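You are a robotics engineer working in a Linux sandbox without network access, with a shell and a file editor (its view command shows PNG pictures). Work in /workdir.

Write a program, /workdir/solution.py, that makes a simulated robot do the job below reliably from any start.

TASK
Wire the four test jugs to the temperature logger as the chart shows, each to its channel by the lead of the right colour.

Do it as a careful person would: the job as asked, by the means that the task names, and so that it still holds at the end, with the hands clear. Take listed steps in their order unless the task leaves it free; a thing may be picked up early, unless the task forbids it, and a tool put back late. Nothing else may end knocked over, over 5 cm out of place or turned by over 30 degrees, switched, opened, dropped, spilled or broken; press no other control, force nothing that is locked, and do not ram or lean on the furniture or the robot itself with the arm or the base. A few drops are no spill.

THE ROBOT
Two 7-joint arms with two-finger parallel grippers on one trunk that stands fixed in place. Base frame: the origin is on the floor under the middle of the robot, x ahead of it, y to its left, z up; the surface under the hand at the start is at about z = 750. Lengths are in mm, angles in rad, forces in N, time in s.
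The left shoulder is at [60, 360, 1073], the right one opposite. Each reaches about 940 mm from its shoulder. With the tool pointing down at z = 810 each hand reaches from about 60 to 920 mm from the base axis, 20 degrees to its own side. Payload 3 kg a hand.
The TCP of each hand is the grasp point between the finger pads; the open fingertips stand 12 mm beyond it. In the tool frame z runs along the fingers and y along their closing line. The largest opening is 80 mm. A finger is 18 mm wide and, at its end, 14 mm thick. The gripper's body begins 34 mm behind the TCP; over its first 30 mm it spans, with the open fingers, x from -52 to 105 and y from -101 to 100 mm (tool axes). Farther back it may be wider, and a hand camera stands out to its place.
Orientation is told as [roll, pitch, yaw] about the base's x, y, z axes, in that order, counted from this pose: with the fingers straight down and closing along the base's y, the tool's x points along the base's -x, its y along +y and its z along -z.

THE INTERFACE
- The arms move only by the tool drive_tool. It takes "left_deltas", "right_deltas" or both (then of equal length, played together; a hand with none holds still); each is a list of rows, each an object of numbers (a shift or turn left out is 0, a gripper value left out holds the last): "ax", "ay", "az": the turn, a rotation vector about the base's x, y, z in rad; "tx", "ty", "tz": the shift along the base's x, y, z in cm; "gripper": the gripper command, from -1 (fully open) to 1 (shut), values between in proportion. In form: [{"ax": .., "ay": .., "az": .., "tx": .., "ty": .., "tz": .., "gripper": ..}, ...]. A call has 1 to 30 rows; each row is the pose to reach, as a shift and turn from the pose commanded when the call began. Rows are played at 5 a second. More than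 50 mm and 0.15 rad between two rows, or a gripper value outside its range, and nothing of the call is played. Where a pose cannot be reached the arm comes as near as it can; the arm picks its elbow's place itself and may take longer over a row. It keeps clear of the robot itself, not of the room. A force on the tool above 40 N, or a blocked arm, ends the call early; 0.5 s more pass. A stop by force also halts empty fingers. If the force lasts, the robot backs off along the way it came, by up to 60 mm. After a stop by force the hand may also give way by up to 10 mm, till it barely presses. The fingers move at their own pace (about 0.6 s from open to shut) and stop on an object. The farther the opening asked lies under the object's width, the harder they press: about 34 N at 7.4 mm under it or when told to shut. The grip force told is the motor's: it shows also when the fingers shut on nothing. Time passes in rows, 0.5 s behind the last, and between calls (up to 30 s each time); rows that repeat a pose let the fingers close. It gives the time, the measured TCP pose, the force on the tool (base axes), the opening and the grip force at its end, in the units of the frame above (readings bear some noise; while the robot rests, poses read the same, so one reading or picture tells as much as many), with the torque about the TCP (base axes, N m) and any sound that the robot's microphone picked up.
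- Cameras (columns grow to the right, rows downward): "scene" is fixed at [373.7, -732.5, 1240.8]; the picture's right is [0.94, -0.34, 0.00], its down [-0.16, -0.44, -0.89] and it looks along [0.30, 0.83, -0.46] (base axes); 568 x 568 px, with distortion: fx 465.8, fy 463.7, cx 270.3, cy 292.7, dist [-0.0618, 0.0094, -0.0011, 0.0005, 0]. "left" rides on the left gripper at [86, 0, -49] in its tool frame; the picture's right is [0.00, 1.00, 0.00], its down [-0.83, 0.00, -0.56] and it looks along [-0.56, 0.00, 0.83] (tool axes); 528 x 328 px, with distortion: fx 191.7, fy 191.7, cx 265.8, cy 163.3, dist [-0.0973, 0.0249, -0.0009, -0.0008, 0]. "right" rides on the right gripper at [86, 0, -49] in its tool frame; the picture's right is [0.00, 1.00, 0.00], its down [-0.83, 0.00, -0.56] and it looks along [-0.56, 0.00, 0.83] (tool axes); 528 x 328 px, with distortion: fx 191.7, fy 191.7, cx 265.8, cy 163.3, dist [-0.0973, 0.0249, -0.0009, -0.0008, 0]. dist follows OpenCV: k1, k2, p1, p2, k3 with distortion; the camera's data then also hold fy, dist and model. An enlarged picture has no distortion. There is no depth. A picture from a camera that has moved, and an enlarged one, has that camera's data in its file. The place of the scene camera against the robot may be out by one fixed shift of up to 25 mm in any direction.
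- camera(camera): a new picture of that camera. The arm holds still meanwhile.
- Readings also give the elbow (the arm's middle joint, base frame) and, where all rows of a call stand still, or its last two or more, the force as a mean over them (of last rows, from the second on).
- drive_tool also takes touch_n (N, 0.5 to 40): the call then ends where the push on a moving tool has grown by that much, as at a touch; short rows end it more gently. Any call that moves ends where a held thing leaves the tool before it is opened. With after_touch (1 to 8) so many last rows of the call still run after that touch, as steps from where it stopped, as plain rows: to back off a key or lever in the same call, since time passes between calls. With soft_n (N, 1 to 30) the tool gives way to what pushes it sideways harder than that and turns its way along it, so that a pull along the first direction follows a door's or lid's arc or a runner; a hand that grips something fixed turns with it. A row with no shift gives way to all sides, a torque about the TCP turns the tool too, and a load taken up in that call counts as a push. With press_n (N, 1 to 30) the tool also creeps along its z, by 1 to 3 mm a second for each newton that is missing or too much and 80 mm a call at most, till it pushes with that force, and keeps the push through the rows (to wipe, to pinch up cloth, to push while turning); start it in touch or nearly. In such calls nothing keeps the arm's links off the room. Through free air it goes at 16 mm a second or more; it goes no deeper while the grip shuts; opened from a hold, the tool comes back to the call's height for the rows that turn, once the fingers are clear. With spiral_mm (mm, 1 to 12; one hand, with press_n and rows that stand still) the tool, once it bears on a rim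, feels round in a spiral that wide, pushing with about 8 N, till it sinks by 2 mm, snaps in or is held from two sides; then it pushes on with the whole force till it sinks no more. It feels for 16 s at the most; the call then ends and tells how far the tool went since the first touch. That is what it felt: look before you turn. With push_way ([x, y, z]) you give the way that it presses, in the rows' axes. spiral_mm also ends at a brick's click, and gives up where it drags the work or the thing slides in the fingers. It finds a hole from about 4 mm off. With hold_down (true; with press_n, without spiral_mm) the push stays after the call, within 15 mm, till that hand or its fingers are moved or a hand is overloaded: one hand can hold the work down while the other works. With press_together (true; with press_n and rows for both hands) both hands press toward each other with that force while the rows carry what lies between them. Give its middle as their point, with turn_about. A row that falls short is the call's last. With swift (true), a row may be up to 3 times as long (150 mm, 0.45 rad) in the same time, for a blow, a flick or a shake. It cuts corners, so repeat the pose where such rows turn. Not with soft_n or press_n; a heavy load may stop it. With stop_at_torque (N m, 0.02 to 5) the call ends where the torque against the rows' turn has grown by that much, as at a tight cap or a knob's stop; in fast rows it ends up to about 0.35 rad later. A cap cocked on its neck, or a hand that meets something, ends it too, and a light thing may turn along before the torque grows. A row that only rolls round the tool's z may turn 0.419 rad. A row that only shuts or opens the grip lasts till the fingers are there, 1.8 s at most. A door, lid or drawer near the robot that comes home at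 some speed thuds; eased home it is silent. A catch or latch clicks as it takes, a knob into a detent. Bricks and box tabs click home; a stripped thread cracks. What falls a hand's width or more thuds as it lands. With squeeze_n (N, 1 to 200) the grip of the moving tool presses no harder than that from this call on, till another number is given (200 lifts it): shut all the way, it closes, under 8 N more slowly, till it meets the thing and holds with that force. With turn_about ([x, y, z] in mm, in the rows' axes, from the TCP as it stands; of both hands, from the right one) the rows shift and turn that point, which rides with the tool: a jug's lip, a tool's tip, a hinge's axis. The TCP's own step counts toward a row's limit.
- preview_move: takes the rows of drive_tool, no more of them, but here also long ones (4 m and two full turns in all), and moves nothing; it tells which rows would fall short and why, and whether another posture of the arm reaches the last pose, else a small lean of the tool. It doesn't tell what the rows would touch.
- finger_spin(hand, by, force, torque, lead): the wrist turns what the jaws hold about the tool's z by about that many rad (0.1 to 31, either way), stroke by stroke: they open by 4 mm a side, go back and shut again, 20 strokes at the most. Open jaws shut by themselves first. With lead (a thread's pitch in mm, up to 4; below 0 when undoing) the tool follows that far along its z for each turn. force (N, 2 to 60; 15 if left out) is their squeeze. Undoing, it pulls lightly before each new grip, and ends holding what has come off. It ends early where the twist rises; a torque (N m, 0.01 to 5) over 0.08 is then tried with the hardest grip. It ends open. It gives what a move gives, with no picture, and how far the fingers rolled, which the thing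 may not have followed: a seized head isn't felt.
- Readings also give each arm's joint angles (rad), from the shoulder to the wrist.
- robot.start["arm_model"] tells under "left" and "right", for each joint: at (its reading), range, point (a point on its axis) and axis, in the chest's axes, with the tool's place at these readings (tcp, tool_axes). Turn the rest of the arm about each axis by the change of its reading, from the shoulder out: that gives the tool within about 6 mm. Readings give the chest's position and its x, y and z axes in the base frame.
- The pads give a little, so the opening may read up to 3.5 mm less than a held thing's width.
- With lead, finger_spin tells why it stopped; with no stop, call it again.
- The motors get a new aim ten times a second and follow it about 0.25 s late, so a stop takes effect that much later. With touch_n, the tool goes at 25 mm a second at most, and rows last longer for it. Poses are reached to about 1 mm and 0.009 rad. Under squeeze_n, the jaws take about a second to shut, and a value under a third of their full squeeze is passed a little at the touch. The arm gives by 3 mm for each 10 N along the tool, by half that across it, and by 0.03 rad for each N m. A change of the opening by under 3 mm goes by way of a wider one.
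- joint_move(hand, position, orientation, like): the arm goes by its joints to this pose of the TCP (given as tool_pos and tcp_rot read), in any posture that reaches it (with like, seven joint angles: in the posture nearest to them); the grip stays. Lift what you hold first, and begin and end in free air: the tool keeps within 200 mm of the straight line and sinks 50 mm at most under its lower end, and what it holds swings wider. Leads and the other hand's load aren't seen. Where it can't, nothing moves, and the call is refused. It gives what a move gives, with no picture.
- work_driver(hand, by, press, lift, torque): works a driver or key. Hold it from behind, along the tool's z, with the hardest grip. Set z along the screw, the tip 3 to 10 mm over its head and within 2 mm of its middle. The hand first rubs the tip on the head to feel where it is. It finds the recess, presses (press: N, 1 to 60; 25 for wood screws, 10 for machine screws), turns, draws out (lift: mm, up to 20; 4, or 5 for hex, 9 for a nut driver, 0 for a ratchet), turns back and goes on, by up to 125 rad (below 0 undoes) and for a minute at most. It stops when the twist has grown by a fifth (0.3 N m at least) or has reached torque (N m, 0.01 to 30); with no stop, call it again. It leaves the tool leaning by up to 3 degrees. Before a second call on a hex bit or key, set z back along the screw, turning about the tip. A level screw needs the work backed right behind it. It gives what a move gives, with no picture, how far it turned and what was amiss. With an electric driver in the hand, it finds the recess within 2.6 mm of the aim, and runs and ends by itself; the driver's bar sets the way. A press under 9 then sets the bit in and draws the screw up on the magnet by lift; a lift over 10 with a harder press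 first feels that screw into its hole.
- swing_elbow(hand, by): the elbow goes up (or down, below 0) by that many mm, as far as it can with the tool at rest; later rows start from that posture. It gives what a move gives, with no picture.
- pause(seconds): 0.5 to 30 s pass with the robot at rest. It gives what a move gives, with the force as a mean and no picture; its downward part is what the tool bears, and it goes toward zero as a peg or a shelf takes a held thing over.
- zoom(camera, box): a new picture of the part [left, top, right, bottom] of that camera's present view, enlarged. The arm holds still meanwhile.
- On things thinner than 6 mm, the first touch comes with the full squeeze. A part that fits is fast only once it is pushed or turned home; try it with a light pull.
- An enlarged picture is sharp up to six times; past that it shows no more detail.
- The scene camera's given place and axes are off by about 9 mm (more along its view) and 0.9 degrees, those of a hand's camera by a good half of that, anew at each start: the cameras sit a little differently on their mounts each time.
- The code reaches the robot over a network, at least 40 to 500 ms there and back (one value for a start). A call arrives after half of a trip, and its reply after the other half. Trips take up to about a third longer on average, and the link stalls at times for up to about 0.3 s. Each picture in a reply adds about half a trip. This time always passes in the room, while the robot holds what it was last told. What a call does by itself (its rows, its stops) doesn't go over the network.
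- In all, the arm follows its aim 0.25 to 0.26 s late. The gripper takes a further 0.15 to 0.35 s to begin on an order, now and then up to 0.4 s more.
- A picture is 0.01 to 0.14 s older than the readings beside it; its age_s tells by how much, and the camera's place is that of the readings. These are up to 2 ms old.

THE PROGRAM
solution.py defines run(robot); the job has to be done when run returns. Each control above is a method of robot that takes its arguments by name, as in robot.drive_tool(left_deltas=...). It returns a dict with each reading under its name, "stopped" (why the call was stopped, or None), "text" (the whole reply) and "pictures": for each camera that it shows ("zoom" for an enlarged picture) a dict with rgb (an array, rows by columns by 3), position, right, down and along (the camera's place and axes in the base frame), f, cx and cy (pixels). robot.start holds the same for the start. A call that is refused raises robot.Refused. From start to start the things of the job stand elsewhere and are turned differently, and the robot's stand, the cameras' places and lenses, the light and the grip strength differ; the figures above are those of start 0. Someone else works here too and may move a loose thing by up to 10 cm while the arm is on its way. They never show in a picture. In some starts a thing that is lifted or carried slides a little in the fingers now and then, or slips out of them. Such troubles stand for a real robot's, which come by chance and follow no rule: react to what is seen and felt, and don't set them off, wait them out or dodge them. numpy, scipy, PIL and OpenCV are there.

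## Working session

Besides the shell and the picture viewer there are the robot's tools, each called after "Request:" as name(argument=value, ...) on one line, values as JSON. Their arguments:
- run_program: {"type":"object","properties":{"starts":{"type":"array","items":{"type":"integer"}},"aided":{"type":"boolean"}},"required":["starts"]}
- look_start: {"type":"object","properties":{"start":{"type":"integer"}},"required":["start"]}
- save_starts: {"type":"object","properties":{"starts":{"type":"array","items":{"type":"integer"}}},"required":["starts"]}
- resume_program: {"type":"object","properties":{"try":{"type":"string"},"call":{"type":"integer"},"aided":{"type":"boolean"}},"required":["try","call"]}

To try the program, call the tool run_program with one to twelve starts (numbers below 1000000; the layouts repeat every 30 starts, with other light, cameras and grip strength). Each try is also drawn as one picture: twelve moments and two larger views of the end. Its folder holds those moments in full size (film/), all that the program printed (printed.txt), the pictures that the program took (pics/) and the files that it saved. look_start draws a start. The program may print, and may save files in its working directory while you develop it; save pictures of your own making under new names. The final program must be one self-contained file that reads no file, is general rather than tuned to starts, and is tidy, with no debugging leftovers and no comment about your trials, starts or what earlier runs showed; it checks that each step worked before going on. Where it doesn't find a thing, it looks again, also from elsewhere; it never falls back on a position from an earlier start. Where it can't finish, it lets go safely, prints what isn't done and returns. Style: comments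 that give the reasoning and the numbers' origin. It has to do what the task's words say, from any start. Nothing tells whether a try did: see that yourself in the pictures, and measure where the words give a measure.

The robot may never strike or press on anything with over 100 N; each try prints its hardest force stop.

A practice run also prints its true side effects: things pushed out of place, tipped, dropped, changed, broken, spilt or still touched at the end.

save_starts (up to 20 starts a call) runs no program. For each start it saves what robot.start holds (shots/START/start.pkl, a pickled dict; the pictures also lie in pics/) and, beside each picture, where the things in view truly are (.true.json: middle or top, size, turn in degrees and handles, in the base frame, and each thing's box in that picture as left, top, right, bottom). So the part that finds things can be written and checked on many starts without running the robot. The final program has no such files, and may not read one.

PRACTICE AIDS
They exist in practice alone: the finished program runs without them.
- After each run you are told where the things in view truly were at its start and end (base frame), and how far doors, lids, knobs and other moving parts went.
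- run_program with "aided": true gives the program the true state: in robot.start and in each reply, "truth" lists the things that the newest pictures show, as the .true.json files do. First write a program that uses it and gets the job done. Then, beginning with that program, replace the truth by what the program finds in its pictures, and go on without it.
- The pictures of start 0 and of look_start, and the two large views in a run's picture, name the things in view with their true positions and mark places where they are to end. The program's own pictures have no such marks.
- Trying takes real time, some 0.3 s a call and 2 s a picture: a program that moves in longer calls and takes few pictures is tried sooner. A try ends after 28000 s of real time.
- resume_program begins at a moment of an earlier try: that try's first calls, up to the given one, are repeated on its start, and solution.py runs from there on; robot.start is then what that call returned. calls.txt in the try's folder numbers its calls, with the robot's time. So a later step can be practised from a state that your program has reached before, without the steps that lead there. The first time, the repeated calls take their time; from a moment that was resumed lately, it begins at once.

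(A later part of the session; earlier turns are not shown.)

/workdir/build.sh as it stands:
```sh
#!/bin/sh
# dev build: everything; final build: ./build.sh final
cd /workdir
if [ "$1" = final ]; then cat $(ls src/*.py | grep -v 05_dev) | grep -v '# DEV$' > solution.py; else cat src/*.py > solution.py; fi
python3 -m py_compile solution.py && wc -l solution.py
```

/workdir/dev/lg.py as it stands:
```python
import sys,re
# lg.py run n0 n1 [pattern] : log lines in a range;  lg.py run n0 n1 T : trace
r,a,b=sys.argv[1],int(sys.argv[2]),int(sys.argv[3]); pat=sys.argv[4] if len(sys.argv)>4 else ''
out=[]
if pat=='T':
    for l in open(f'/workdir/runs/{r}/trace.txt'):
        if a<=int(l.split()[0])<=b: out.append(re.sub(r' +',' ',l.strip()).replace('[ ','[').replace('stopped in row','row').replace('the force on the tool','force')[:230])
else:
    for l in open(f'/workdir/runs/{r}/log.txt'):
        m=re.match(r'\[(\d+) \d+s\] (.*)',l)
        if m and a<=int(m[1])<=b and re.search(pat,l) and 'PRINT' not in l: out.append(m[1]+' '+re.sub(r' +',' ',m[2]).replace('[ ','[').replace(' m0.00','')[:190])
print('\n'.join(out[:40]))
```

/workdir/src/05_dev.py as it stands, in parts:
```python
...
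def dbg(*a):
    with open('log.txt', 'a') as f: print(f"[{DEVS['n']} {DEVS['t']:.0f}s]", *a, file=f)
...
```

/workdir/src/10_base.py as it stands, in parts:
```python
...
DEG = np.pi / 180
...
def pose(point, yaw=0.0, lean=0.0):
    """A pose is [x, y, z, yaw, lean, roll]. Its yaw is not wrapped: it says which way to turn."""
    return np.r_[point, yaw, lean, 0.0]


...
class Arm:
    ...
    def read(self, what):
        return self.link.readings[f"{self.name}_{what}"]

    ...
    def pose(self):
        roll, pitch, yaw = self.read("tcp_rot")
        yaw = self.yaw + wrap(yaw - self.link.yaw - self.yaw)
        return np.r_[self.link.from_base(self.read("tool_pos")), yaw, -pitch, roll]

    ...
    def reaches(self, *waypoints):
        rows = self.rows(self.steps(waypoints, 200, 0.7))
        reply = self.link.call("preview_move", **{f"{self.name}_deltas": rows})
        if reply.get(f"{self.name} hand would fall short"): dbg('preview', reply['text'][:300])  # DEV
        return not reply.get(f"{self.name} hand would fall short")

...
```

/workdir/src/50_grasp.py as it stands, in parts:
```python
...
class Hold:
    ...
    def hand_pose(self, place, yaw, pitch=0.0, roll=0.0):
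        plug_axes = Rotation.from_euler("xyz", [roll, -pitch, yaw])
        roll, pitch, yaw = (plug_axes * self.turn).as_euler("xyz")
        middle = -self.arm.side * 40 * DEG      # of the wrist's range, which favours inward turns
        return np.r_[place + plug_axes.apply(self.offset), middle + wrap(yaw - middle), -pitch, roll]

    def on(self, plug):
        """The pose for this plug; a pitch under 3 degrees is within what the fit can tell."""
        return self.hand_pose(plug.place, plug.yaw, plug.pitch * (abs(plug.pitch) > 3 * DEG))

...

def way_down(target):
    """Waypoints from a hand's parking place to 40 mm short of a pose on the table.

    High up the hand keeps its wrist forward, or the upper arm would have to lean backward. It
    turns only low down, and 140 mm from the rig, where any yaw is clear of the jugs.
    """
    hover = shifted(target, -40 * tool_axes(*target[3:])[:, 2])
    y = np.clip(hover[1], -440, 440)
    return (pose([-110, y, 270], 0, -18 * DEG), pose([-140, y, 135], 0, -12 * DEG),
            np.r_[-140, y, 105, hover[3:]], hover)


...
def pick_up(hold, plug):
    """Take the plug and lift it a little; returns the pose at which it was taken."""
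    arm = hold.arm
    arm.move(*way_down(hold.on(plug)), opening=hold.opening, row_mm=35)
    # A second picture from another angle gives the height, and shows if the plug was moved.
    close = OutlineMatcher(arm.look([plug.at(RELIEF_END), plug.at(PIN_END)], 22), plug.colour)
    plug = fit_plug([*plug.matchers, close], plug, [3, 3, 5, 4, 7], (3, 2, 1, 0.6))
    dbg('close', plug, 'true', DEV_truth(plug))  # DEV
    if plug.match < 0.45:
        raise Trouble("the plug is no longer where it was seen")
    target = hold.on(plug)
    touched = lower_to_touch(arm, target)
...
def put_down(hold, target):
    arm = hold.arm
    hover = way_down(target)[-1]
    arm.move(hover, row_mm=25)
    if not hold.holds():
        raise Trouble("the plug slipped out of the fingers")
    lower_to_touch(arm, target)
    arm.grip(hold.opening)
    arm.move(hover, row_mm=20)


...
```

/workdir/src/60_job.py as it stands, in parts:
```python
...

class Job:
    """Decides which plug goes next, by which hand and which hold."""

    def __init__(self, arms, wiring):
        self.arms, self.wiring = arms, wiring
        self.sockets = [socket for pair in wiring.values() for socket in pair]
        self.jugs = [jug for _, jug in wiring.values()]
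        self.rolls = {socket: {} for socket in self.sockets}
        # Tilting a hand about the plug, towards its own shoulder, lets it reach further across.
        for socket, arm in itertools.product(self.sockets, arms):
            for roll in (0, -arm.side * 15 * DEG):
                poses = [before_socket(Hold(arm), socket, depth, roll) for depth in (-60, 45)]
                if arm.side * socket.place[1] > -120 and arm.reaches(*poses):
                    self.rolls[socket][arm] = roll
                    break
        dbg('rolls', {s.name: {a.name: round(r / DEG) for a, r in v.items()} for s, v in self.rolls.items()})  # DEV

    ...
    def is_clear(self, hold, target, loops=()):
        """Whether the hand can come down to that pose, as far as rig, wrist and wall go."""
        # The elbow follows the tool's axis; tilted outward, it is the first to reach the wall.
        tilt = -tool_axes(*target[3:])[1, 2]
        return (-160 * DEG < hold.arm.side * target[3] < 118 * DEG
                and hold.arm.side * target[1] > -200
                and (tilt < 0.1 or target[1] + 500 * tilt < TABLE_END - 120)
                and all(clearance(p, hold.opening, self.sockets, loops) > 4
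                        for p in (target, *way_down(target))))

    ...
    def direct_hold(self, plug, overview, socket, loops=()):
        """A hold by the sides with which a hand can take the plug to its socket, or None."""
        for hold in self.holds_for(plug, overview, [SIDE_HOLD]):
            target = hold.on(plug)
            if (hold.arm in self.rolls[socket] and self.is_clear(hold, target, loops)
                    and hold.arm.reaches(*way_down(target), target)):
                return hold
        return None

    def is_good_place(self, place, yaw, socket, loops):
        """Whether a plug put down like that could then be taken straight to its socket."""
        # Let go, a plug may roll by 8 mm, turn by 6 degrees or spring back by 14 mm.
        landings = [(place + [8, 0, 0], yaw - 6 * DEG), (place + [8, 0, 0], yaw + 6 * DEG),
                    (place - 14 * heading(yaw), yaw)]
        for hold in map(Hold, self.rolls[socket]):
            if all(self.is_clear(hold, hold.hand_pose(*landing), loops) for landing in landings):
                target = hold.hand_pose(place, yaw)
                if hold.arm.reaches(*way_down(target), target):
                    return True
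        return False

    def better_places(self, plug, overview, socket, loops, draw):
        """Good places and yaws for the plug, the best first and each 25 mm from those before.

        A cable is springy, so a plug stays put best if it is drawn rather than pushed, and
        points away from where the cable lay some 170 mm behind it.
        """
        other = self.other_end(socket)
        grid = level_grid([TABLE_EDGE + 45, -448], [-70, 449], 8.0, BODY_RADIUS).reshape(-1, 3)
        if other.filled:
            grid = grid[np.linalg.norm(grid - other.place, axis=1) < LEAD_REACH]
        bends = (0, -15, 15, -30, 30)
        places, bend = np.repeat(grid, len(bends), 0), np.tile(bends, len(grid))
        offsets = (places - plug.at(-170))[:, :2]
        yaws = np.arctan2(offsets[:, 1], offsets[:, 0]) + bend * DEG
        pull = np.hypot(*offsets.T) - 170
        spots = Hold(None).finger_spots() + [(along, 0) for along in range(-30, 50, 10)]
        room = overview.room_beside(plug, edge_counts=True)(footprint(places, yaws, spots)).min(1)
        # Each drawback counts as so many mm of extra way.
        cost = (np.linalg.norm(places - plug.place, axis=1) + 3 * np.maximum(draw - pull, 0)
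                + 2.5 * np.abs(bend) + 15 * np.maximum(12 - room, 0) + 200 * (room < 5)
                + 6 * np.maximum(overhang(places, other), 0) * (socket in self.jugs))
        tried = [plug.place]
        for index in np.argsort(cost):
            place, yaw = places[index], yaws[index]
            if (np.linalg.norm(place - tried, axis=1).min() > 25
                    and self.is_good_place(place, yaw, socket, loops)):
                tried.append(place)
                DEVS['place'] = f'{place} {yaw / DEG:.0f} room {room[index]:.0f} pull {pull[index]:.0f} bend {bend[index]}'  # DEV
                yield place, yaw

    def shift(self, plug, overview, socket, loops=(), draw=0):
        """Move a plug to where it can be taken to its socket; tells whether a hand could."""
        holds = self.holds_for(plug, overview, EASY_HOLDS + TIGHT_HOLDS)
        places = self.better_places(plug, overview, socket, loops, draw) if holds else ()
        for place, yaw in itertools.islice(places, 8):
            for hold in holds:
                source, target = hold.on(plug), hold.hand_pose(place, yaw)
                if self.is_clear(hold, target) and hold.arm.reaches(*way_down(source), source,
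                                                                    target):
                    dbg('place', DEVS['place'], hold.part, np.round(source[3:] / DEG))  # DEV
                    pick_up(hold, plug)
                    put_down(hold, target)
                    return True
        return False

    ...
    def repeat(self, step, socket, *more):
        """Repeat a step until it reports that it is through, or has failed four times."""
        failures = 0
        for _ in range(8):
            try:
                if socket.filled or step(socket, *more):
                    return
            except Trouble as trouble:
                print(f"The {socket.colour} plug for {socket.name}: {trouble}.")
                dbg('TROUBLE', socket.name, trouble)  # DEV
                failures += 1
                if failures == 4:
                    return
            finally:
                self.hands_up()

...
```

Request:
run_program(starts=[8,9,11,13,15], aided=true)

```text
start 8: the program ran to its end; ended at 680 s after 415 calls; force stops 0; side effects: none; picture: runs/015_start8/film.png
truly, at the start (base frame, mm): yellow lead middle [461.0, -25.0, 753.0]; yellow plug middle [457.0, 252.0, 757.0], turned 176.0 degrees; yellow plug middle [463.0, -302.0, 757.0], turned 180.0 degrees; white lead middle [566.0, 68.0, 753.0]; white plug middle [574.0, 345.0, 757.0], turned -175.0 degrees; white plug middle [559.0, -208.0, 757.0], turned 176.0 degrees; red lead middle [443.0, 72.0, 753.0]; red plug middle [476.0, 347.0, 757.0], turned 176.0 degrees; red plug middle [410.0, -203.0, 757.0], turned 172.0 degrees; blue lead middle [509.0, -48.0, 753.0]; blue plug middle [518.0, 228.0, 757.0], turned 179.0 degrees; blue plug middle [499.0,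 -325.0, 757.0], turned 177.0 degrees
truly, at the end (base frame, mm): yellow lead middle [531.0, 133.0, 860.0]; yellow plug middle [637.0, 300.0, 967.0], turned 90.0 degrees; yellow plug middle [637.0, 25.0, 793.0], turned 95.0 degrees; white lead middle [515.0, 138.0, 827.0]; white plug middle [637.0, 185.0, 967.0], turned 90.0 degrees; white plug middle [637.0, 75.0, 793.0], turned 96.0 degrees; red lead middle [515.0, -90.0, 851.0]; red plug middle [637.0, -75.0, 793.0], turned 156.0 degrees; red plug middle [637.0, -185.0, 967.0], turned -94.0 degrees; blue lead middle [526.0, -169.0, 836.0]; blue plug middle [637.0, -25.0, 793.0], turned 91.0 degrees; blue plug middle [637.0, -300.0, 967.0], turned -91.0 degrees; large steel spring middle [505.0, -570.0, 766.0], turned -90.0 degrees; white pump bellows middle [495.0, -650.0, 770.0], turned -90.0 degrees; marker pen middle [875.0, -440.0, 759.0], turned -70.0 degrees

start 9: the program ran to its end; ended at 735 s after 512 calls; force stops 0; side effects: none; picture: runs/015_start9/film.png
truly, at the start (base frame, mm): yellow lead middle [616.0, -161.0, 753.0]; yellow plug middle [565.0, 108.0, 757.0], turned -180.0 degrees; yellow plug middle [666.0, -430.0, 757.0], turned -170.0 degrees; white lead middle [671.0, 27.0, 753.0]; white plug middle [656.0, 304.0, 757.0], turned -171.0 degrees; white plug middle [685.0, -250.0, 757.0], turned -179.0 degrees; red lead middle [544.0, -129.0, 753.0]; red plug middle [510.0, 146.0, 757.0], turned -172.0 degrees; red plug middle [577.0, -404.0, 757.0], turned -174.0 degrees; blue lead middle [591.0, 1.0, 754.0]; blue plug middle [591.0, 273.0, 757.0], turned -173.0 degrees; blue plug middle [586.0, -264.0, 757.0], turned -161.0 degrees; large steel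 spring middle [605.0, -620.0, 766.0], turned -90.0 degrees
truly, at the end (base frame, mm): yellow lead middle [623.0, 114.0, 843.0]; yellow plug middle [737.0, 250.0, 967.0], turned 90.0 degrees; yellow plug middle [737.0, -25.0, 793.0], turned -91.0 degrees; white lead middle [615.0, 83.0, 827.0]; white plug middle [737.0, 135.0, 967.0], turned 90.0 degrees; white plug middle [737.0, 25.0, 793.0], turned 91.0 degrees; red lead middle [615.0, -210.0, 829.0]; red plug middle [737.0, -125.0, 793.0], turned 92.0 degrees; red plug middle [737.0, -235.0, 967.0], turned -90.0 degrees; blue lead middle [620.0, -225.0, 842.0]; blue plug middle [737.0, -75.0, 793.0], turned 89.0 degrees; blue plug middle [737.0, -350.0, 967.0], turned -92.0 degrees; large steel spring middle [605.0, -620.0, 766.0], turned -90.0 degrees; white pump bellows middle [595.0, -700.0, 770.0], turned -90.0 degrees; marker pen middle [975.0, -490.0, 759.0], turned -70.0 degrees

start 11: the program ran to its end; ended at 720 s after 467 calls; force stops 1, the hardest at 40 N; side effects: none; picture: runs/015_start11/film.png
truly, at the start (base frame, mm): yellow lead middle [563.0, -65.0, 753.0]; yellow plug middle [567.0, 212.0, 757.0], turned 180.0 degrees; yellow plug middle [557.0, -341.0, 757.0], turned 178.0 degrees; white lead middle [682.0, 12.0, 753.0]; white plug middle [693.0, 288.0, 757.0], turned -176.0 degrees; white plug middle [671.0, -265.0, 757.0], turned 176.0 degrees; red lead middle [506.0, -76.0, 753.0]; red plug middle [508.0, 201.0, 757.0], turned -180.0 degrees; red plug middle [501.0, -353.0, 757.0], turned 179.0 degrees; blue lead middle [646.0, -121.0, 753.0]; blue plug middle [616.0, 154.0, 757.0], turned -173.0 degrees; blue plug middle [673.0, -397.0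, 757.0], turned -175.0 degrees
truly, at the end (base frame, mm): yellow lead middle [619.0, 122.0, 843.0]; yellow plug middle [737.0, 250.0, 967.0], turned 91.0 degrees; yellow plug middle [737.0, -25.0, 793.0], turned 96.0 degrees; white lead middle [613.0, 89.0, 832.0]; white plug middle [737.0, 135.0, 967.0], turned 90.0 degrees; white plug middle [737.0, 25.0, 793.0], turned 90.0 degrees; red lead middle [625.0, -225.0, 841.0]; red plug middle [737.0, -125.0, 793.0], turned -89.0 degrees; red plug middle [737.0, -235.0, 967.0], turned -95.0 degrees; blue lead middle [630.0, -235.0, 829.0]; blue plug middle [737.0, -75.0, 793.0], turned 95.0 degrees; blue plug middle [737.0, -350.0, 967.0], turned -96.0 degrees; large steel spring middle [605.0, -620.0, 766.0], turned -90.0 degrees; white pump bellows middle [595.0, -700.0, 770.0], turned -90.0 degrees; marker pen middle [975.0, -490.0, 759.0], turned -70.0 degrees

start 13: the program ran to its end; ended at 826 s after 472 calls; force stops 0; side effects: none; picture: runs/015_start13/film.png
truly, at the start (base frame, mm): yellow lead middle [524.0, -47.0, 754.0]; yellow plug middle [485.0, 227.0, 757.0], turned -172.0 degrees; yellow plug middle [559.0, -322.0, 757.0], turned -173.0 degrees; white lead middle [537.0, -51.0, 753.0]; white plug middle [582.0, 223.0, 757.0], turned 168.0 degrees; white plug middle [490.0, -324.0, 757.0], turned 169.0 degrees; red lead middle [425.0, 18.0, 753.0]; red plug middle [419.0, 295.0, 757.0], turned -178.0 degrees; red plug middle [430.0, -259.0, 757.0], turned -180.0 degrees; blue lead middle [575.0, 123.0, 753.0]; blue plug middle [559.0, 399.0, 757.0], turned -176.0 degrees; blue plug middle [589.0, -154.0, 757.0], turned -178.0 degrees
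truly, at the end (base frame, mm): yellow lead middle [522.0, 226.0, 839.0]; yellow plug middle [637.0, 350.0, 967.0], turned 91.0 degrees; yellow plug middle [637.0, 75.0, 793.0], turned -90.0 degrees; white lead middle [521.0, 176.0, 829.0]; white plug middle [637.0, 235.0, 967.0], turned 90.0 degrees; white plug middle [637.0, 125.0, 793.0], turned -99.0 degrees; red lead middle [510.0, -107.0, 832.0]; red plug middle [637.0, -25.0, 793.0], turned 92.0 degrees; red plug middle [637.0, -135.0, 967.0], turned -92.0 degrees; blue lead middle [558.0, -102.0, 836.0]; blue plug middle [637.0, 25.0, 793.0], turned 92.0 degrees; blue plug middle [637.0, -250.0, 967.0], turned 90.0 degrees; large steel spring middle [505.0, -520.0, 766.0], turned -90.0 degrees; white pump bellows middle [495.0, -600.0, 770.0], turned -90.0 degrees; marker pen middle [875.0, -390.0, 759.0], turned -70.0 degrees

start 15: the program ran to its end; ended at 712 s after 432 calls; force stops 0; side effects: none; picture: runs/015_start15/film.png
truly, at the start (base frame, mm): yellow lead middle [569.0, -9.0, 753.0]; yellow plug middle [569.0, 267.0, 757.0], turned -180.0 degrees; yellow plug middle [566.0, -286.0, 757.0], turned 179.0 degrees; white lead middle [660.0, 63.0, 754.0]; white plug middle [649.0, 339.0, 757.0], turned -179.0 degrees; white plug middle [717.0, -206.0, 766.0], turned -171.0 degrees; red lead middle [516.0, 34.0, 753.0]; red plug middle [529.0, 311.0, 757.0], turned 178.0 degrees; red plug middle [502.0, -243.0, 757.0], turned 176.0 degrees; blue lead middle [690.0, -43.0, 753.0]; blue plug middle [680.0, 226.0, 757.0], turned 18.0 degrees; blue plug middle [642.0, -310.0, 757.0], turned -1.0 degrees; large steel spring middle [605.0, -570.0, 766.0], turned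 -90.0 degrees
truly, at the end (base frame, mm): yellow lead middle [615.0, 163.0, 855.0]; yellow plug middle [737.0, 300.0, 967.0], turned 91.0 degrees; yellow plug middle [737.0, 25.0, 793.0], turned -91.0 degrees; white lead middle [628.0, 88.0, 840.0]; white plug middle [737.0, 185.0, 967.0], turned 92.0 degrees; white plug middle [737.0, 75.0, 793.0], turned 93.0 degrees; red lead middle [600.0, -151.0, 847.0]; red plug middle [737.0, -75.0, 793.0], turned 91.0 degrees; red plug middle [737.0, -185.0, 967.0], turned -91.0 degrees; blue lead middle [637.0, -142.0, 843.0]; blue plug middle [737.0, -25.0, 793.0], turned -91.0 degrees; blue plug middle [737.0, -300.0, 967.0], turned -91.0 degrees; large steel spring middle [605.0, -570.0, 766.0], turned -90.0 degrees; white pump bellows middle [595.0, -650.0, 770.0], turned -90.0 degrees; marker pen middle [975.0, -440.0, 759.0], turned -70.0 degrees
```

```bash
cd /workdir && python3 dev/sum.py 015
```

```text
8:  Crs Cr 1re 1rs+ 3le 3ls+ 2rn 2rs+ 4ls+ Als Al Ble Bls+ Drs Dr Crs+ Drs+ Als+ | el 383 
9:  Als Al Dre Dr 1re 1rs+ 2rpe 2rpe 2rs@+ 3le 3ls+ 4le 4ls+[!287 the left arm fell short of a pose] Als Al Ble Bls+ Drs Dr Cre Crs+ Drs+ Als+ | el 401 
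11:  Crs Cr 1re 1rs+ 3ls+ 2re 2rn 2rs@+ 4le 4ls+[!258 the left arm fell short of a pose] Als Al Bl(w0.1)[!288 the fingers did not close on the plug] Ble Bls+ Dre Dr Crs+ Als@+ Drs+ | el 428 HARD 287
13:  Als Al Ble Bl Crs Cr 3le 3ls+ 1rs@+ 2re 2rs@+ 4le 4ls+ Al Ble Bls+ Dre Dr Crs+ Als+ Drs@+ | el 376 
15:  1r BlTe 1rpe 1r Crn Cr 1rs+ 3le 3ls+ 2re 2rs+ 4le 4ls+ Ale Al Bls+ Dre Drs Dr Crs+ Als+ Drs+ | el 386 
```

```bash
cd /workdir && python3 dev/lg.py 015_start9 278 291 T | cut -c1-150; python3 dev/lg.py 015_start11 284 288 T;  python3 dev/lg.py 015_start11 278 305 'close|place|touch'; cat runs/015*/log.txt | grep -A1 "touch at" | grep -B1 -E "width 3" | grep touch | awk -F'[][]' '{n=split($4,a," "); printf "%s ", a[n]}'; echo; grep -h -B4 SPIRAL runs/015*/log.txt | grep -E "socket seen|push" | sed 's/  */ /g' | cut -c1-120
```

```text
278 440.0 l [-59.2 -75.6 50.2] [1. -15. -0.] F [-0.4, -0.1, -0.9] w 13.6 [0.8 1.1 -0.2 1.2 0.1 0.7 0.7] el 184
279 440.8 l [-60.1 -75.3 50.6] [1. -15. 0.] F [-0.9, 0.1, -0.3] w 13.6 [0.9 1. -0.2 1.2 0.1 0.7 0.7] el 184
280 441.6 l [-61.1 -76.1 50.1] [1. -15. 0.] F [-0.1, 0.4, -0.2] w 13.6 [0.9 1.1 -0.2 1.2 0. 0.7 0.7] el 184
281 444.4 l [-43.4 -75.7 50.1] [0. -15. 0.] F [-2.5, -1.0, 0.5] w 13.6 [0.8 1.1 -0.2 1.1 0.1 0.7 0.7] el 189 {'touch_n': 8}
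282 447.9 l [-23.7 -76.2 50.2] [1. -15. -0.] F [-1.3, -0.1, -0.3] w 13.6 [0.8 1.2 -0.2 1. 0.1 0.8 0.7] el 193 {'touch_n': 24} ['heard: snap', "row 14 
283 448.7 l [-23.7 -76.2 50.2] [1. -15. 0.] F [0.2, 1.0, -1.1] w 13.6 [0.8 1.2 -0.2 1. 0.1 0.8 0.7] el 193
284 450.1 l [-23.6 -76.2 50.4] [1. -15. 0.] F [0.4, 1.0, -0.1] w 25.7 [0.8 1.2 -0.2 1. 0.1 0.8 0.7] el 193
285 451.3 l [-35.1 -75.4 85.1] [1. -15. 0.] F [-0.8, 0.2, 0.5] w 25.7 [0.8 1.1 -0.2 1.1 0. 0.8 0.7] el 194
286 453.3 l [-140.2 -75.5 135.1] [-1. 12. -0.] F [1.1, -1.2, -0.1] w 25.7 [0.8 0.9 -0.1 1.2 0.2 1.2 0.6] el 212
287 454.8 l [-116.7 -73.8 238.5] [0. 17. -0.] F [-0.5, -0.5, 0.2] w 25.7 [0.7 1.1 -0. 0.6 0.2 1.7 0.7] el 214
288 456.2 l [-170.1 -75. 320.9] [0. 17. 0.] F [0.1, 0.6, -0.2] w 25.7 [0.7 0.7 0. 0.9 0.2 1.7 0.7] el 232
289 458.9 l [-150.1 259.8 340.1] [0. -0. -0.] F [0.4, 0.7, -0.1] w 25.7 [0.2 0. 0.1 2. 0. 1.1 0.3] el 383 {'hand': 'left', 'position': [595.3559088608
290 460.6 l [-91.4 295.3 280.3] [-0. 18. 0.] F [-0.1, -0.8, 0.3] w 80.1 [0.1 0.4 0.1 1.6 0. 1.5 0.2] el 379
284 473.9 l [-39. 369.6 31. ] [-30. -5. 0.] F [0.6, -0.5, 0.6] w 43.2 [-0. 0.7 0.1 1.9 -0. 0.5 -0.5] el 411 {'touch_n': 6}
285 474.8 l [-39.8 368.7 31. ] [-31. -5. 0.] F [1.0, 0.6, -0.4] w 43.2 [-0. 0.7 0.1 1.9 -0. 0.5 -0.5] el 411
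286 477.2 l [-38.9 367.7 25.6] [-31. -5. 0.] F [-0.1, -0.8, 0.1] w 43.2 [-0. 0.7 0.1 1.9 -0. 0.5 -0.5] el 407 {'touch_n': 3.5} ["row 8 (left hand): force changed by as much as was asked; the commanded pose now lies on the row's li
287 479.5 l [-37.9 368.1 26.3] [-31. -5. 0.] F [-0.5, 0.3, 1.8] w 0.1 [-0. 0.7 0.1 1.9 -0. 0.5 -0.5] el 412 {'press_n': 4} ['row 6 (left hand): force passed its limit at 40 N (the readings are from after the stop); the commanded p
288 481.3 l [-38. 368.4 26.4] [-31. -5. 0.] F [-0.2, -0.7, 0.3] w 43.2 [-0. 0.7 0.1 1.9 -0. 0.5 -0.5] el 411
281 place [-105. 408. 7.5] 85 room 20 pull 18 bend 0 ends [-30. 5. -0.]
283 close <white [-38.1 368. 7.6] 60 0.5 m0.94> true < [-38.7 368.1 7.4] 60 1.6>
286 touch at [0.5 -1.05 1.57] True
288 TROUBLE jug B the fingers did not close on the plug
293 place [-97. 416. 7.5] 80 room 25 pull 33 bend 0 ends [-33. 15. -0.]
295 close <white [-39.9 359.3 7.5] 57 0.7 m0.91> true < [-40. 359.3 6.6] 58 0.0>
300 touch at [0.03 -0.51 -0.77] True
-2.71 -2.37 -0.4 -0.77 -1.9 -1.92 -1.07 -3.79 -0.92 -1.88 -2.37 -1.76 -3.06 -2.14 -3.28 -1.47 -1.29 -2.83 -1.92 -1.07 -2.42 -2.3 -2.86 -2.11 -3.76 -1.96 -0.14 -1.44 -1.45 
[203 326s] socket seen None offset [-6.09 -0.19 7.48]
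[207 331s] push 12 reached 0.2 [-1.0, -0.5, -0.2] True False
[385 654s] socket seen [ 0. 0.8 -0.09] offset [-4.77 -0.36 7.04]
[389 659s] push 12 reached -1.0 [-1.7, -1.4, 1.5] True False
[199 361s] socket seen None offset [-4.65 0.34 7.8 ]
[203 367s] push 12 reached -0.1 [-0.8, 0.3, -0.4] True False
[241 444s] socket seen None offset [-5.93 0.46 7.9 ]
[244 449s] push 12 reached -0.2 [-1.4, -1.0, 0.7] True False
[414 780s] socket seen [0. 0.1 0.37] offset [-1.87 0.17 7.73]
[416 784s] push 12 reached 0.8 [1.2, -1.1, -0.5] True False
[188 293s] socket seen [ 0. 0.27 -1.09] offset [-10.62 -0.43 8.68]
[192 298s] push 12 reached 1.9 [-1.2, -1.3, 0.6] True False
```

```bash
cd /workdir && cat > dev/ed.py <<'E'
def sub(s,a,b):
    assert s.count(a)==1,(s.count(a),a); return s.replace(a,b)
def between(s,a,b,new):
    i=s.index(a); j=s.index(b,i) if b else len(s); return s[:i]+new+s[j:]
E
python3 - <<'E'
import sys; sys.path.insert(0,'dev')
from ed import *
p='src/50_grasp.py'; s=open(p).read()
s=sub(s,"def way_down(target):","def way_down(arm, target):")
s=sub(s,"""    return (pose([-110, y, 270], 0, -18 * DEG), pose([-140, y, 135], 0, -12 * DEG),
            np.r_[-140, y, 105, hover[3:]], hover)""","""    return (pose([-110, arm.side * max(arm.side * y, 100), 270], 0, -18 * DEG),
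            pose([-140, y, 135], 0, -12 * DEG), np.r_[-140, y, 105, hover[3:]], hover)""")
for a in ("hold.on(plug))","taken)","target)[-1]","now)"): s=sub(s,"way_down("+a,"way_down(arm, "+a)
open(p,'w').write(s)
p='src/60_job.py'; s=open(p).read()
s=sub(s,"(target, *way_down(target))","(target, *way_down(hold.arm, target))")
s=sub(s,"""                    and hold.arm.reaches(*way_down(target), target)):""","""                    and gets_down(hold.arm, target)):""")
s=between(s,"        for hold in map(Hold, self.rolls[socket]):","    def better_places",'''        return any(all(self.is_clear(hold, hold.hand_pose(*at), loops) for at in landings)
                   and gets_down(hold.arm, hold.hand_pose(place, yaw))
                   for hold in map(Hold, self.rolls[socket]))

''')
s=between(s,"                if self.is_clear(hold, target) and hold.arm.reaches(*way_down(source)","                    dbg('place'","""                if self.is_clear(hold, target) and gets_down(hold.arm, source, target):
""")
s=sub(s,"class Job:",'''def gets_down(arm, *targets):
    return arm.reaches(*way_down(arm, targets[0]), *targets)


class Job:''')
s=sub(s,"            for hold in holds:\n                source","            for hold in np.roll(holds, -self.failures):     # after a failure, the next best\n                source")
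s=sub(s,"        self.rolls = {socket","        self.failures = 0       # of the step in hand\n        self.rolls = {socket")
s=sub(s,"        failures = 0\n","        self.failures = 0\n")
s=sub(s,"""                failures += 1
                if failures == 4:""","""                self.failures += 1
                if self.failures == 4:""")
s=sub(s,"        for _ in range(8):\n            try:","        for _ in range(9):\n            try:")
open(p,'w').write(s)
E
./build.sh
```

```text
1372 solution.py
```

Request:
run_program(starts=[16,17,18,19,20,21,23,24,26,27,28], aided=true)

```text
start 16: the program ran to its end; ended at 565 s after 392 calls; force stops 0; side effects: none; picture: runs/016_start16/film.png
truly, at the start (base frame, mm): yellow lead middle [529.0, -108.0, 753.0]; yellow plug middle [525.0, 169.0, 757.0], turned -179.0 degrees; yellow plug middle [531.0, -385.0, 757.0], turned 180.0 degrees; white lead middle [624.0, -86.0, 753.0]; white plug middle [612.0, 191.0, 757.0], turned -171.0 degrees; white plug middle [636.0, -362.0, 757.0], turned -180.0 degrees; red lead middle [477.0, -162.0, 753.0]; red plug middle [475.0, 115.0, 757.0], turned -179.0 degrees; red plug middle [477.0, -439.0, 757.0], turned 179.0 degrees; blue lead middle [574.0, 29.0, 753.0]; blue plug middle [562.0, 306.0, 757.0], turned -177.0 degrees; blue plug middle [583.0, -248.0, 757.0], turned -179.0 degrees
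truly, at the end (base frame, mm): yellow lead middle [569.0, 124.0, 844.0]; yellow plug middle [687.0, 250.0, 967.0], turned 96.0 degrees; yellow plug middle [687.0, -25.0, 793.0], turned 98.0 degrees; white lead middle [582.0, 63.0, 829.0]; white plug middle [687.0, 135.0, 967.0], turned -91.0 degrees; white plug middle [687.0, 25.0, 793.0], turned 91.0 degrees; red lead middle [566.0, -210.0, 828.0]; red plug middle [687.0, -125.0, 793.0], turned 90.0 degrees; red plug middle [687.0, -235.0, 967.0], turned -91.0 degrees; blue lead middle [571.0, -220.0, 842.0]; blue plug middle [687.0, -75.0, 793.0], turned 93.0 degrees; blue plug middle [687.0, -350.0, 967.0], turned -89.0 degrees; large steel spring middle [555.0, -620.0, 766.0], turned -90.0 degrees; white pump bellows middle [545.0, -700.0, 770.0], turned -90.0 degrees; marker pen middle [925.0, -490.0, 759.0], turned -70.0 degrees

start 17: the program ran to its end; ended at 889 s after 520 calls; force stops 0; side effects: none; picture: runs/016_start17/film.png
truly, at the start (base frame, mm): yellow lead middle [572.0, 13.0, 753.0]; yellow plug middle [574.0, 290.0, 757.0], turned 174.0 degrees; yellow plug middle [559.0, -263.0, 757.0], turned 178.0 degrees; white lead middle [653.0, 15.0, 753.0]; white plug middle [650.0, 292.0, 757.0], turned -7.0 degrees; white plug middle [656.0, -262.0, 757.0], turned 9.0 degrees; red lead middle [576.0, 102.0, 754.0]; red plug middle [593.0, 357.0, 757.0], turned 23.0 degrees; red plug middle [538.0, -163.0, 757.0], turned 176.0 degrees; blue lead middle [638.0, -138.0, 753.0]; blue plug middle [630.0, 139.0, 757.0], turned -178.0 degrees; blue plug middle [644.0, -415.0, 757.0], turned -179.0 degrees
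truly, at the end (base frame, mm): yellow lead middle [621.0, 171.0, 842.0]; yellow plug middle [737.0, 300.0, 967.0], turned 90.0 degrees; yellow plug middle [737.0, 25.0, 793.0], turned 90.0 degrees; white lead middle [622.0, 147.0, 838.0]; white plug middle [737.0, 185.0, 967.0], turned -94.0 degrees; white plug middle [737.0, 75.0, 793.0], turned 105.0 degrees; red lead middle [609.0, -156.0, 834.0]; red plug middle [737.0, -75.0, 793.0], turned 91.0 degrees; red plug middle [737.0, -185.0, 967.0], turned -91.0 degrees; blue lead middle [626.0, -177.0, 834.0]; blue plug middle [737.0, -25.0, 793.0], turned 95.0 degrees; blue plug middle [737.0, -300.0, 967.0], turned -94.0 degrees; large steel spring middle [605.0, -570.0, 766.0], turned -90.0 degrees; white pump bellows middle [595.0, -650.0, 770.0], turned -90.0 degrees; marker pen middle [975.0, -440.0, 759.0], turned -70.0 degrees

start 18: the program ran to its end; ended at 740 s after 476 calls; force stops 0; side effects: none; picture: runs/016_start18/film.png
truly, at the start (base frame, mm): yellow lead middle [492.0, 72.0, 755.0]; yellow plug middle [484.0, 347.0, 757.0], turned 0.0 degrees; yellow plug middle [511.0, -203.0, 757.0], turned 3.0 degrees; white lead middle [563.0, -46.0, 753.0]; white plug middle [576.0, 230.0, 757.0], turned -177.0 degrees; white plug middle [549.0, -323.0, 757.0], turned 175.0 degrees; red lead middle [417.0, 33.0, 753.0]; red plug middle [416.0, 310.0, 757.0], turned -179.0 degrees; red plug middle [416.0, -244.0, 757.0], turned 179.0 degrees; blue lead middle [490.0, -96.0, 753.0]; blue plug middle [518.0, 178.0, 758.0], turned -84.0 degrees; blue plug middle [466.0, -371.0, 758.0], turned 139.0 degrees
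truly, at the end (base frame, mm): yellow lead middle [532.0, 80.0, 865.0]; yellow plug middle [637.0, 250.0, 967.0], turned -91.0 degrees; yellow plug middle [637.0, -25.0, 793.0], turned 91.0 degrees; white lead middle [552.0, 36.0, 838.0]; white plug middle [637.0, 135.0, 967.0], turned -90.0 degrees; white plug middle [637.0, 25.0, 793.0], turned 90.0 degrees; red lead middle [495.0, -186.0, 866.0]; red plug middle [637.0, -125.0, 793.0], turned 90.0 degrees; red plug middle [637.0, -235.0, 967.0], turned -91.0 degrees; blue lead middle [537.0, -178.0, 858.0]; blue plug middle [637.0, -75.0, 793.0], turned 90.0 degrees; blue plug middle [637.0, -350.0, 967.0], turned -90.0 degrees; large steel spring middle [505.0, -620.0, 766.0], turned -90.0 degrees; white pump bellows middle [495.0, -700.0, 770.0], turned -90.0 degrees; marker pen middle [875.0, -490.0, 759.0], turned -70.0 degrees

start 19: the program ran to its end; ended at 844 s after 519 calls; force stops 1, the hardest at 40 N; side effects: none; picture: runs/016_start19/film.png
truly, at the start (base frame, mm): yellow lead middle [476.0, -54.0, 753.0]; yellow plug middle [473.0, 223.0, 757.0], turned -179.0 degrees; yellow plug middle [477.0, -331.0, 757.0], turned 180.0 degrees; white lead middle [591.0, -64.0, 753.0]; white plug middle [593.0, 213.0, 757.0], turned -174.0 degrees; white plug middle [588.0, -341.0, 757.0], turned 178.0 degrees; red lead middle [429.0, 3.0, 753.0]; red plug middle [426.0, 280.0, 757.0], turned -179.0 degrees; red plug middle [431.0, -274.0, 757.0], turned 180.0 degrees; blue lead middle [499.0, 52.0, 753.0]; blue plug middle [508.0, 329.0, 757.0], turned 179.0 degrees; blue plug middle [488.0, -225.0, 757.0], turned 177.0 degrees
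truly, at the end (base frame, mm): yellow lead middle [518.0, 174.0, 844.0]; yellow plug middle [637.0, 300.0, 967.0], turned 94.0 degrees; yellow plug middle [637.0, 25.0, 793.0], turned -94.0 degrees; white lead middle [526.0, 117.0, 828.0]; white plug middle [637.0, 185.0, 967.0], turned -93.0 degrees; white plug middle [637.0, 75.0, 793.0], turned 92.0 degrees; red lead middle [519.0, -161.0, 826.0]; red plug middle [637.0, -75.0, 793.0], turned 92.0 degrees; red plug middle [637.0, -185.0, 967.0], turned -91.0 degrees; blue lead middle [529.0, -170.0, 847.0]; blue plug middle [637.0, -25.0, 793.0], turned 92.0 degrees; blue plug middle [637.0, -300.0, 967.0], turned 86.0 degrees; large steel spring middle [505.0, -570.0, 766.0], turned -90.0 degrees; white pump bellows middle [495.0, -650.0, 770.0], turned -90.0 degrees; marker pen middle [875.0, -440.0, 759.0], turned -70.0 degrees

start 20: the program ran to its end; ended at 616 s after 435 calls; force stops 0; side effects: none; picture: runs/016_start20/film.png
truly, at the start (base frame, mm): yellow lead middle [485.0, -171.0, 753.0]; yellow plug middle [457.0, 105.0, 757.0], turned -174.0 degrees; yellow plug middle [511.0, -446.0, 757.0], turned -175.0 degrees; white lead middle [577.0, 13.0, 753.0]; white plug middle [581.0, 289.0, 757.0], turned -175.0 degrees; white plug middle [572.0, -264.0, 757.0], turned 177.0 degrees; red lead middle [406.0, -109.0, 753.0]; red plug middle [400.0, 168.0, 757.0], turned -178.0 degrees; red plug middle [409.0, -385.0, 757.0], turned -180.0 degrees; blue lead middle [529.0, 18.0, 753.0]; blue plug middle [541.0, 294.0, 757.0], turned 178.0 degrees; blue plug middle [516.0, -259.0, 757.0], turned 177.0 degrees
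truly, at the end (base frame, mm): yellow lead middle [518.0, 124.0, 845.0]; yellow plug middle [637.0, 250.0, 967.0], turned 94.0 degrees; yellow plug middle [637.0, -25.0, 793.0], turned -92.0 degrees; white lead middle [512.0, 83.0, 829.0]; white plug middle [637.0, 135.0, 967.0], turned 90.0 degrees; white plug middle [637.0, 25.0, 793.0], turned -99.0 degrees; red lead middle [516.0, -210.0, 828.0]; red plug middle [637.0, -125.0, 793.0], turned 93.0 degrees; red plug middle [637.0, -235.0, 967.0], turned -91.0 degrees; blue lead middle [520.0, -220.0, 842.0]; blue plug middle [637.0, -75.0, 793.0], turned 102.0 degrees; blue plug middle [637.0, -350.0, 967.0], turned -89.0 degrees; large steel spring middle [505.0, -620.0, 766.0], turned -90.0 degrees; white pump bellows middle [495.0, -700.0, 770.0], turned -90.0 degrees; marker pen middle [875.0, -490.0, 759.0], turned -70.0 degrees

start 21: the program ran to its end; ended at 621 s after 399 calls; force stops 0; side effects: none; picture: runs/016_start21/film.png
truly, at the start (base frame, mm): yellow lead middle [676.0, -102.0, 753.0]; yellow plug middle [681.0, 175.0, 757.0], turned 179.0 degrees; yellow plug middle [668.0, -379.0, 757.0], turned 178.0 degrees; white lead middle [663.0, 44.0, 753.0]; white plug middle [667.0, 321.0, 757.0], turned -174.0 degrees; white plug middle [658.0, -233.0, 757.0], turned 177.0 degrees; red lead middle [531.0, -67.0, 753.0]; red plug middle [548.0, 210.0, 757.0], turned 177.0 degrees; red plug middle [511.0, -343.0, 757.0], turned 175.0 degrees; blue lead middle [587.0, -82.0, 753.0]; blue plug middle [615.0, 194.0, 757.0], turned 175.0 degrees; blue plug middle [557.0, -357.0, 757.0], turned 173.0 degrees; large steel spring middle [605.0, -570.0, 766.0],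 turned -90.0 degrees
truly, at the end (base frame, mm): yellow lead middle [625.0, 172.0, 841.0]; yellow plug middle [737.0, 300.0, 967.0], turned 89.0 degrees; yellow plug middle [737.0, 25.0, 793.0], turned -92.0 degrees; white lead middle [615.0, 121.0, 830.0]; white plug middle [737.0, 185.0, 967.0], turned 90.0 degrees; white plug middle [737.0, 75.0, 793.0], turned 91.0 degrees; red lead middle [615.0, -161.0, 829.0]; red plug middle [737.0, -75.0, 793.0], turned 92.0 degrees; red plug middle [737.0, -185.0, 967.0], turned -92.0 degrees; blue lead middle [619.0, -174.0, 843.0]; blue plug middle [737.0, -25.0, 793.0], turned 99.0 degrees; blue plug middle [737.0, -300.0, 967.0], turned -96.0 degrees; large steel spring middle [605.0, -570.0, 766.0], turned -90.0 degrees; white pump bellows middle [595.0, -650.0, 770.0], turned -90.0 degrees; marker pen middle [975.0, -440.0, 759.0], turned -70.0 degrees

start 23: the program ran to its end; ended at 547 s after 380 calls; force stops 0; side effects: none; picture: runs/016_start23/film.png
truly, at the start (base frame, mm): yellow lead middle [504.0, 73.0, 753.0]; yellow plug middle [478.0, 349.0, 757.0], turned -174.0 degrees; yellow plug middle [527.0, -203.0, 757.0], turned -176.0 degrees; white lead middle [622.0, -53.0, 753.0]; white plug middle [621.0, 224.0, 757.0], turned -174.0 degrees; white plug middle [621.0, -330.0, 757.0], turned 178.0 degrees; red lead middle [480.0, -86.0, 753.0]; red plug middle [478.0, 191.0, 757.0], turned -179.0 degrees; red plug middle [481.0, -363.0, 757.0], turned 180.0 degrees; blue lead middle [550.0, 11.0, 753.0]; blue plug middle [522.0, 287.0, 757.0], turned -174.0 degrees; blue plug middle [576.0, -264.0, 757.0], turned -175.0 degrees
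truly, at the end (base frame, mm): yellow lead middle [567.0, 124.0, 846.0]; yellow plug middle [687.0, 250.0, 967.0], turned 97.0 degrees; yellow plug middle [687.0, -25.0, 793.0], turned -87.0 degrees; white lead middle [579.0, 58.0, 830.0]; white plug middle [687.0, 135.0, 967.0], turned -91.0 degrees; white plug middle [687.0, 25.0, 793.0], turned -91.0 degrees; red lead middle [567.0, -210.0, 828.0]; red plug middle [687.0, -125.0, 793.0], turned 91.0 degrees; red plug middle [687.0, -235.0, 967.0], turned -90.0 degrees; blue lead middle [572.0, -215.0, 842.0]; blue plug middle [687.0, -75.0, 793.0], turned 93.0 degrees; blue plug middle [687.0, -350.0, 967.0], turned -89.0 degrees; large steel spring middle [555.0, -620.0, 766.0], turned -90.0 degrees; white pump bellows middle [545.0, -700.0, 770.0], turned -90.0 degrees; marker pen middle [925.0, -490.0, 759.0], turned -70.0 degrees

start 24: the program ran to its end; ended at 905 s after 557 calls; force stops 2, the hardest at 40 N; side effects: none; picture: runs/016_start24/film.png
truly, at the start (base frame, mm): yellow lead middle [479.0, 197.0, 753.0]; yellow plug middle [473.0, 473.0, 757.0], turned -178.0 degrees; yellow plug middle [483.0, -80.0, 757.0], turned -180.0 degrees; white lead middle [574.0, 143.0, 753.0]; white plug middle [585.0, 420.0, 757.0], turned -176.0 degrees; white plug middle [563.0, -133.0, 757.0], turned 176.0 degrees; red lead middle [418.0, 107.0, 753.0]; red plug middle [422.0, 384.0, 757.0], turned 180.0 degrees; red plug middle [413.0, -170.0, 757.0], turned 178.0 degrees; blue lead middle [522.0, 135.0, 753.0]; blue plug middle [516.0, 412.0, 757.0], turned -178.0 degrees; blue plug middle [525.0, -142.0, 757.0], turned -180.0 degrees; large steel spring middle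 [505.0, -470.0, 766.0], turned -90.0 degrees; marker pen middle [875.0, -340.0, 759.0], turned -70.0 degrees; box of springs middle [1000.0, -230.0, 850.0], turned -96.0 degrees
truly, at the end (base frame, mm): yellow lead middle [519.0, 270.0, 845.0]; yellow plug middle [637.0, 400.0, 967.0], turned 91.0 degrees; yellow plug middle [637.0, 125.0, 793.0], turned 91.0 degrees; white lead middle [525.0, 216.0, 834.0]; white plug middle [637.0, 285.0, 967.0], turned -90.0 degrees; white plug middle [637.0, 175.0, 793.0], turned 90.0 degrees; red lead middle [504.0, -52.0, 839.0]; red plug middle [637.0, 25.0, 793.0], turned -84.0 degrees; red plug middle [637.0, -85.0, 967.0], turned -173.0 degrees; blue lead middle [555.0, -55.0, 880.0]; blue plug middle [637.0, 75.0, 793.0], turned -171.0 degrees; blue plug middle [637.0, -200.0, 967.0], turned -90.0 degrees; large steel spring middle [505.0, -470.0, 766.0], turned -90.0 degrees; white pump bellows middle [495.0, -550.0, 770.0], turned -90.0 degrees; marker pen middle [875.0, -340.0, 759.0], turned -70.0 degrees

start 26: the program ran to its end; ended at 671 s after 412 calls; force stops 0; side effects: none; picture: runs/016_start26/film.png
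truly, at the start (base frame, mm): yellow lead middle [570.0, 78.0, 753.0]; yellow plug middle [575.0, 355.0, 757.0], turned 179.0 degrees; yellow plug middle [563.0, -199.0, 757.0], turned 178.0 degrees; white lead middle [661.0, -35.0, 753.0]; white plug middle [666.0, 242.0, 757.0], turned -175.0 degrees; white plug middle [655.0, -312.0, 757.0], turned 177.0 degrees; red lead middle [504.0, -2.0, 753.0]; red plug middle [505.0, 275.0, 757.0], turned -180.0 degrees; red plug middle [501.0, -279.0, 757.0], turned 179.0 degrees; blue lead middle [601.0, -50.0, 753.0]; blue plug middle [627.0, 226.0, 757.0], turned 175.0 degrees; blue plug middle [573.0, -326.0, 757.0], turned 174.0 degrees; large steel spring middle [605.0, -570.0, 766.0], turned -90.0 degrees
truly, at the end (base frame, mm): yellow lead middle [619.0, 174.0, 845.0]; yellow plug middle [737.0, 300.0, 967.0], turned 89.0 degrees; yellow plug middle [737.0, 25.0, 793.0], turned 93.0 degrees; white lead middle [635.0, 106.0, 828.0]; white plug middle [737.0, 185.0, 967.0], turned -91.0 degrees; white plug middle [737.0, 75.0, 793.0], turned -98.0 degrees; red lead middle [617.0, -162.0, 828.0]; red plug middle [737.0, -75.0, 793.0], turned 90.0 degrees; red plug middle [737.0, -185.0, 967.0], turned -92.0 degrees; blue lead middle [622.0, -166.0, 841.0]; blue plug middle [737.0, -25.0, 793.0], turned 90.0 degrees; blue plug middle [737.0, -300.0, 967.0], turned -90.0 degrees; large steel spring middle [605.0, -570.0, 766.0], turned -90.0 degrees; white pump bellows middle [595.0, -650.0, 770.0], turned -90.0 degrees; marker pen middle [975.0, -440.0, 759.0], turned -70.0 degrees

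start 27: the program ran to its end; ended at 732 s after 452 calls; force stops 0; side effects: none; picture: runs/016_start27/film.png
truly, at the start (base frame, mm): yellow lead middle [460.0, -61.0, 753.0]; yellow plug middle [479.0, 215.0, 757.0], turned 180.0 degrees; yellow plug middle [462.0, -337.0, 757.0], turned -179.0 degrees; white lead middle [552.0, -59.0, 753.0]; white plug middle [552.0, 218.0, 757.0], turned -174.0 degrees; white plug middle [552.0, -336.0, 757.0], turned 178.0 degrees; red lead middle [466.0, 46.0, 754.0]; red plug middle [455.0, 321.0, 757.0], turned 3.0 degrees; red plug middle [489.0, -224.0, 757.0], turned -4.0 degrees; blue lead middle [515.0, -50.0, 753.0]; blue plug middle [514.0, 227.0, 757.0], turned -179.0 degrees; blue plug middle [514.0, -327.0, 757.0], turned 179.0 degrees
truly, at the end (base frame, mm): yellow lead middle [519.0, 124.0, 842.0]; yellow plug middle [637.0, 250.0, 967.0], turned 94.0 degrees; yellow plug middle [637.0, -25.0, 793.0], turned 91.0 degrees; white lead middle [528.0, 79.0, 829.0]; white plug middle [637.0, 135.0, 967.0], turned -95.0 degrees; white plug middle [637.0, 25.0, 793.0], turned -108.0 degrees; red lead middle [516.0, -195.0, 829.0]; red plug middle [637.0, -125.0, 793.0], turned -92.0 degrees; red plug middle [637.0, -235.0, 967.0], turned -90.0 degrees; blue lead middle [522.0, -222.0, 839.0]; blue plug middle [637.0, -75.0, 793.0], turned -96.0 degrees; blue plug middle [637.0, -350.0, 967.0], turned -91.0 degrees; large steel spring middle [505.0, -620.0, 766.0], turned -90.0 degrees; white pump bellows middle [495.0, -700.0, 770.0], turned -90.0 degrees; marker pen middle [875.0, -490.0, 759.0], turned -70.0 degrees

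start 28: the program ran to its end; ended at 654 s after 426 calls; force stops 1, the hardest at 40 N; side effects: none; picture: runs/016_start28/film.png
truly, at the start (base frame, mm): yellow lead middle [560.0, 25.0, 753.0]; yellow plug middle [558.0, 302.0, 757.0], turned -179.0 degrees; yellow plug middle [560.0, -252.0, 757.0], turned 179.0 degrees; white lead middle [649.0, -33.0, 753.0]; white plug middle [649.0, 244.0, 757.0], turned -174.0 degrees; white plug middle [649.0, -310.0, 757.0], turned 178.0 degrees; red lead middle [533.0, -80.0, 753.0]; red plug middle [539.0, 197.0, 757.0], turned 179.0 degrees; red plug middle [526.0, -357.0, 757.0], turned 178.0 degrees; blue lead middle [622.0, 78.0, 753.0]; blue plug middle [642.0, 354.0, 757.0], turned 177.0 degrees; blue plug middle [601.0, -198.0, 757.0], turned 175.0 degrees
truly, at the end (base frame, mm): yellow lead middle [622.0, 173.0, 841.0]; yellow plug middle [737.0, 300.0, 967.0], turned 91.0 degrees; yellow plug middle [737.0, 25.0, 793.0], turned 108.0 degrees; white lead middle [626.0, 134.0, 830.0]; white plug middle [737.0, 185.0, 967.0], turned -90.0 degrees; white plug middle [737.0, 75.0, 793.0], turned -93.0 degrees; red lead middle [609.0, -157.0, 834.0]; red plug middle [737.0, -75.0, 793.0], turned 91.0 degrees; red plug middle [737.0, -185.0, 967.0], turned -92.0 degrees; blue lead middle [633.0, -166.0, 833.0]; blue plug middle [737.0, -25.0, 793.0], turned 93.0 degrees; blue plug middle [737.0, -300.0, 967.0], turned -90.0 degrees; large steel spring middle [605.0, -570.0, 766.0], turned -90.0 degrees; white pump bellows middle [595.0, -650.0, 770.0], turned -90.0 degrees; marker pen middle [975.0, -440.0, 759.0], turned -70.0 degrees
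```

```bash
cd /workdir && python3 dev/sum.py 016
```

```text
16:  Als Al 1re 1rs+ 3ls+ 2rs+ 4le 4ls@+ Drn Dr Crs+ Al Ble Bls+ Drs+ Als+ | el 392 
17:  Cre Cr 1re 1rs+ 3lpe 3ls+ 4le 4ls+ 2re 2rn 2rn 2rn 2rs@+ Dr[!300 something is in the fingers' way] Dre Dr Cre Crs+ Als Al Ble Bls+ Als+ Drs+ | el 364 
18:  Crs Cr 1rpe 1rs@+ 2r? 2r60p7e 2rs+ 3ls@+ 4le 4ls@+ Al Bln Bls+ Drs Drs Drn Dr Crs+ Als+ Drs+ | el 408 
19:  Aln Al Crs Cr 1re[!111 stopped in row 2 (right hand): the hel] 1re 1rs+ 3ln 3ls+ 2re 2rs+ 4le 4ls+ Al Ble Bls+ Drs Dr Crs---[!373 the plug did not snap in] Cr(w38.2)[!383 the fingers did not close on the plug] Cre Crs+ Als+ Drs+ | el 380 HARD 382
20:  Als Al Crs Cr 1re 1rs+ 3le 3ls+ 2rs+ 4le 4ls+ Dre Dr Crs+ Al Ble Bls+ Drs+ Als+ | el 408 
21:  2rn 2rs+ 1re 1rs@+ 3ls+ 4ls+ Ale Als Al Ble Bln Bls+ Drs Dr Crs+ Drs+ Als+ | el 364 
23:  Crs Cr 1re 1rs+ 3ls+ 2rs+ 4ls+ Als Al Bln Bls+ Drs Dr Crs+ Als+ Drs+ | el 396 
24:  Crs Cr 1re 1rs@+ 3ls+ 2re 2rs@+ 4ls+ Als Al Ble Bls+ Drn Dr Crn Crn Cr[!348 something is in the fingers' way] Cr(w38.9)[!362 the fingers did not close on the plug] Cre Cr[!389 something is in the fingers' way] Cr(w0.0)[!401 the fingers did not close on the plug] Als+ Dre Drs+ IC(18.9,0.21) IC(-30.1,0.11) Crs+ | el 375 HARD 339 361
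26:  Crs Cr 1re 1rs@+ 3ln 3ls+ 2rs+ 4le 4ls+ Als Al Ble Bls+ Drs Dr Crs+ Als+ Drs+ | el 368 
27:  Cre Cr 1re[!91 stopped in row 6 (right hand): the hel] 1re 1rs+ 3ln 3ls+ 4le 4ls+ 2rs@+ Als Al Bln Bls+ Drs Dr Crn Crs+ Als+ Drs+ | el 406 
28:  Drs Dr 1re 1rs+ 3le 3ls+ 2re[!163 the fingers did not close on the plug] 2rpe[!176 stopped in row 5 (right hand): the hel] 2rs+ 4le 4ls+ Drs Dr Crs+ Als Al Ble Bls+ Drs+ Als+ | el 367 HARD 162
```

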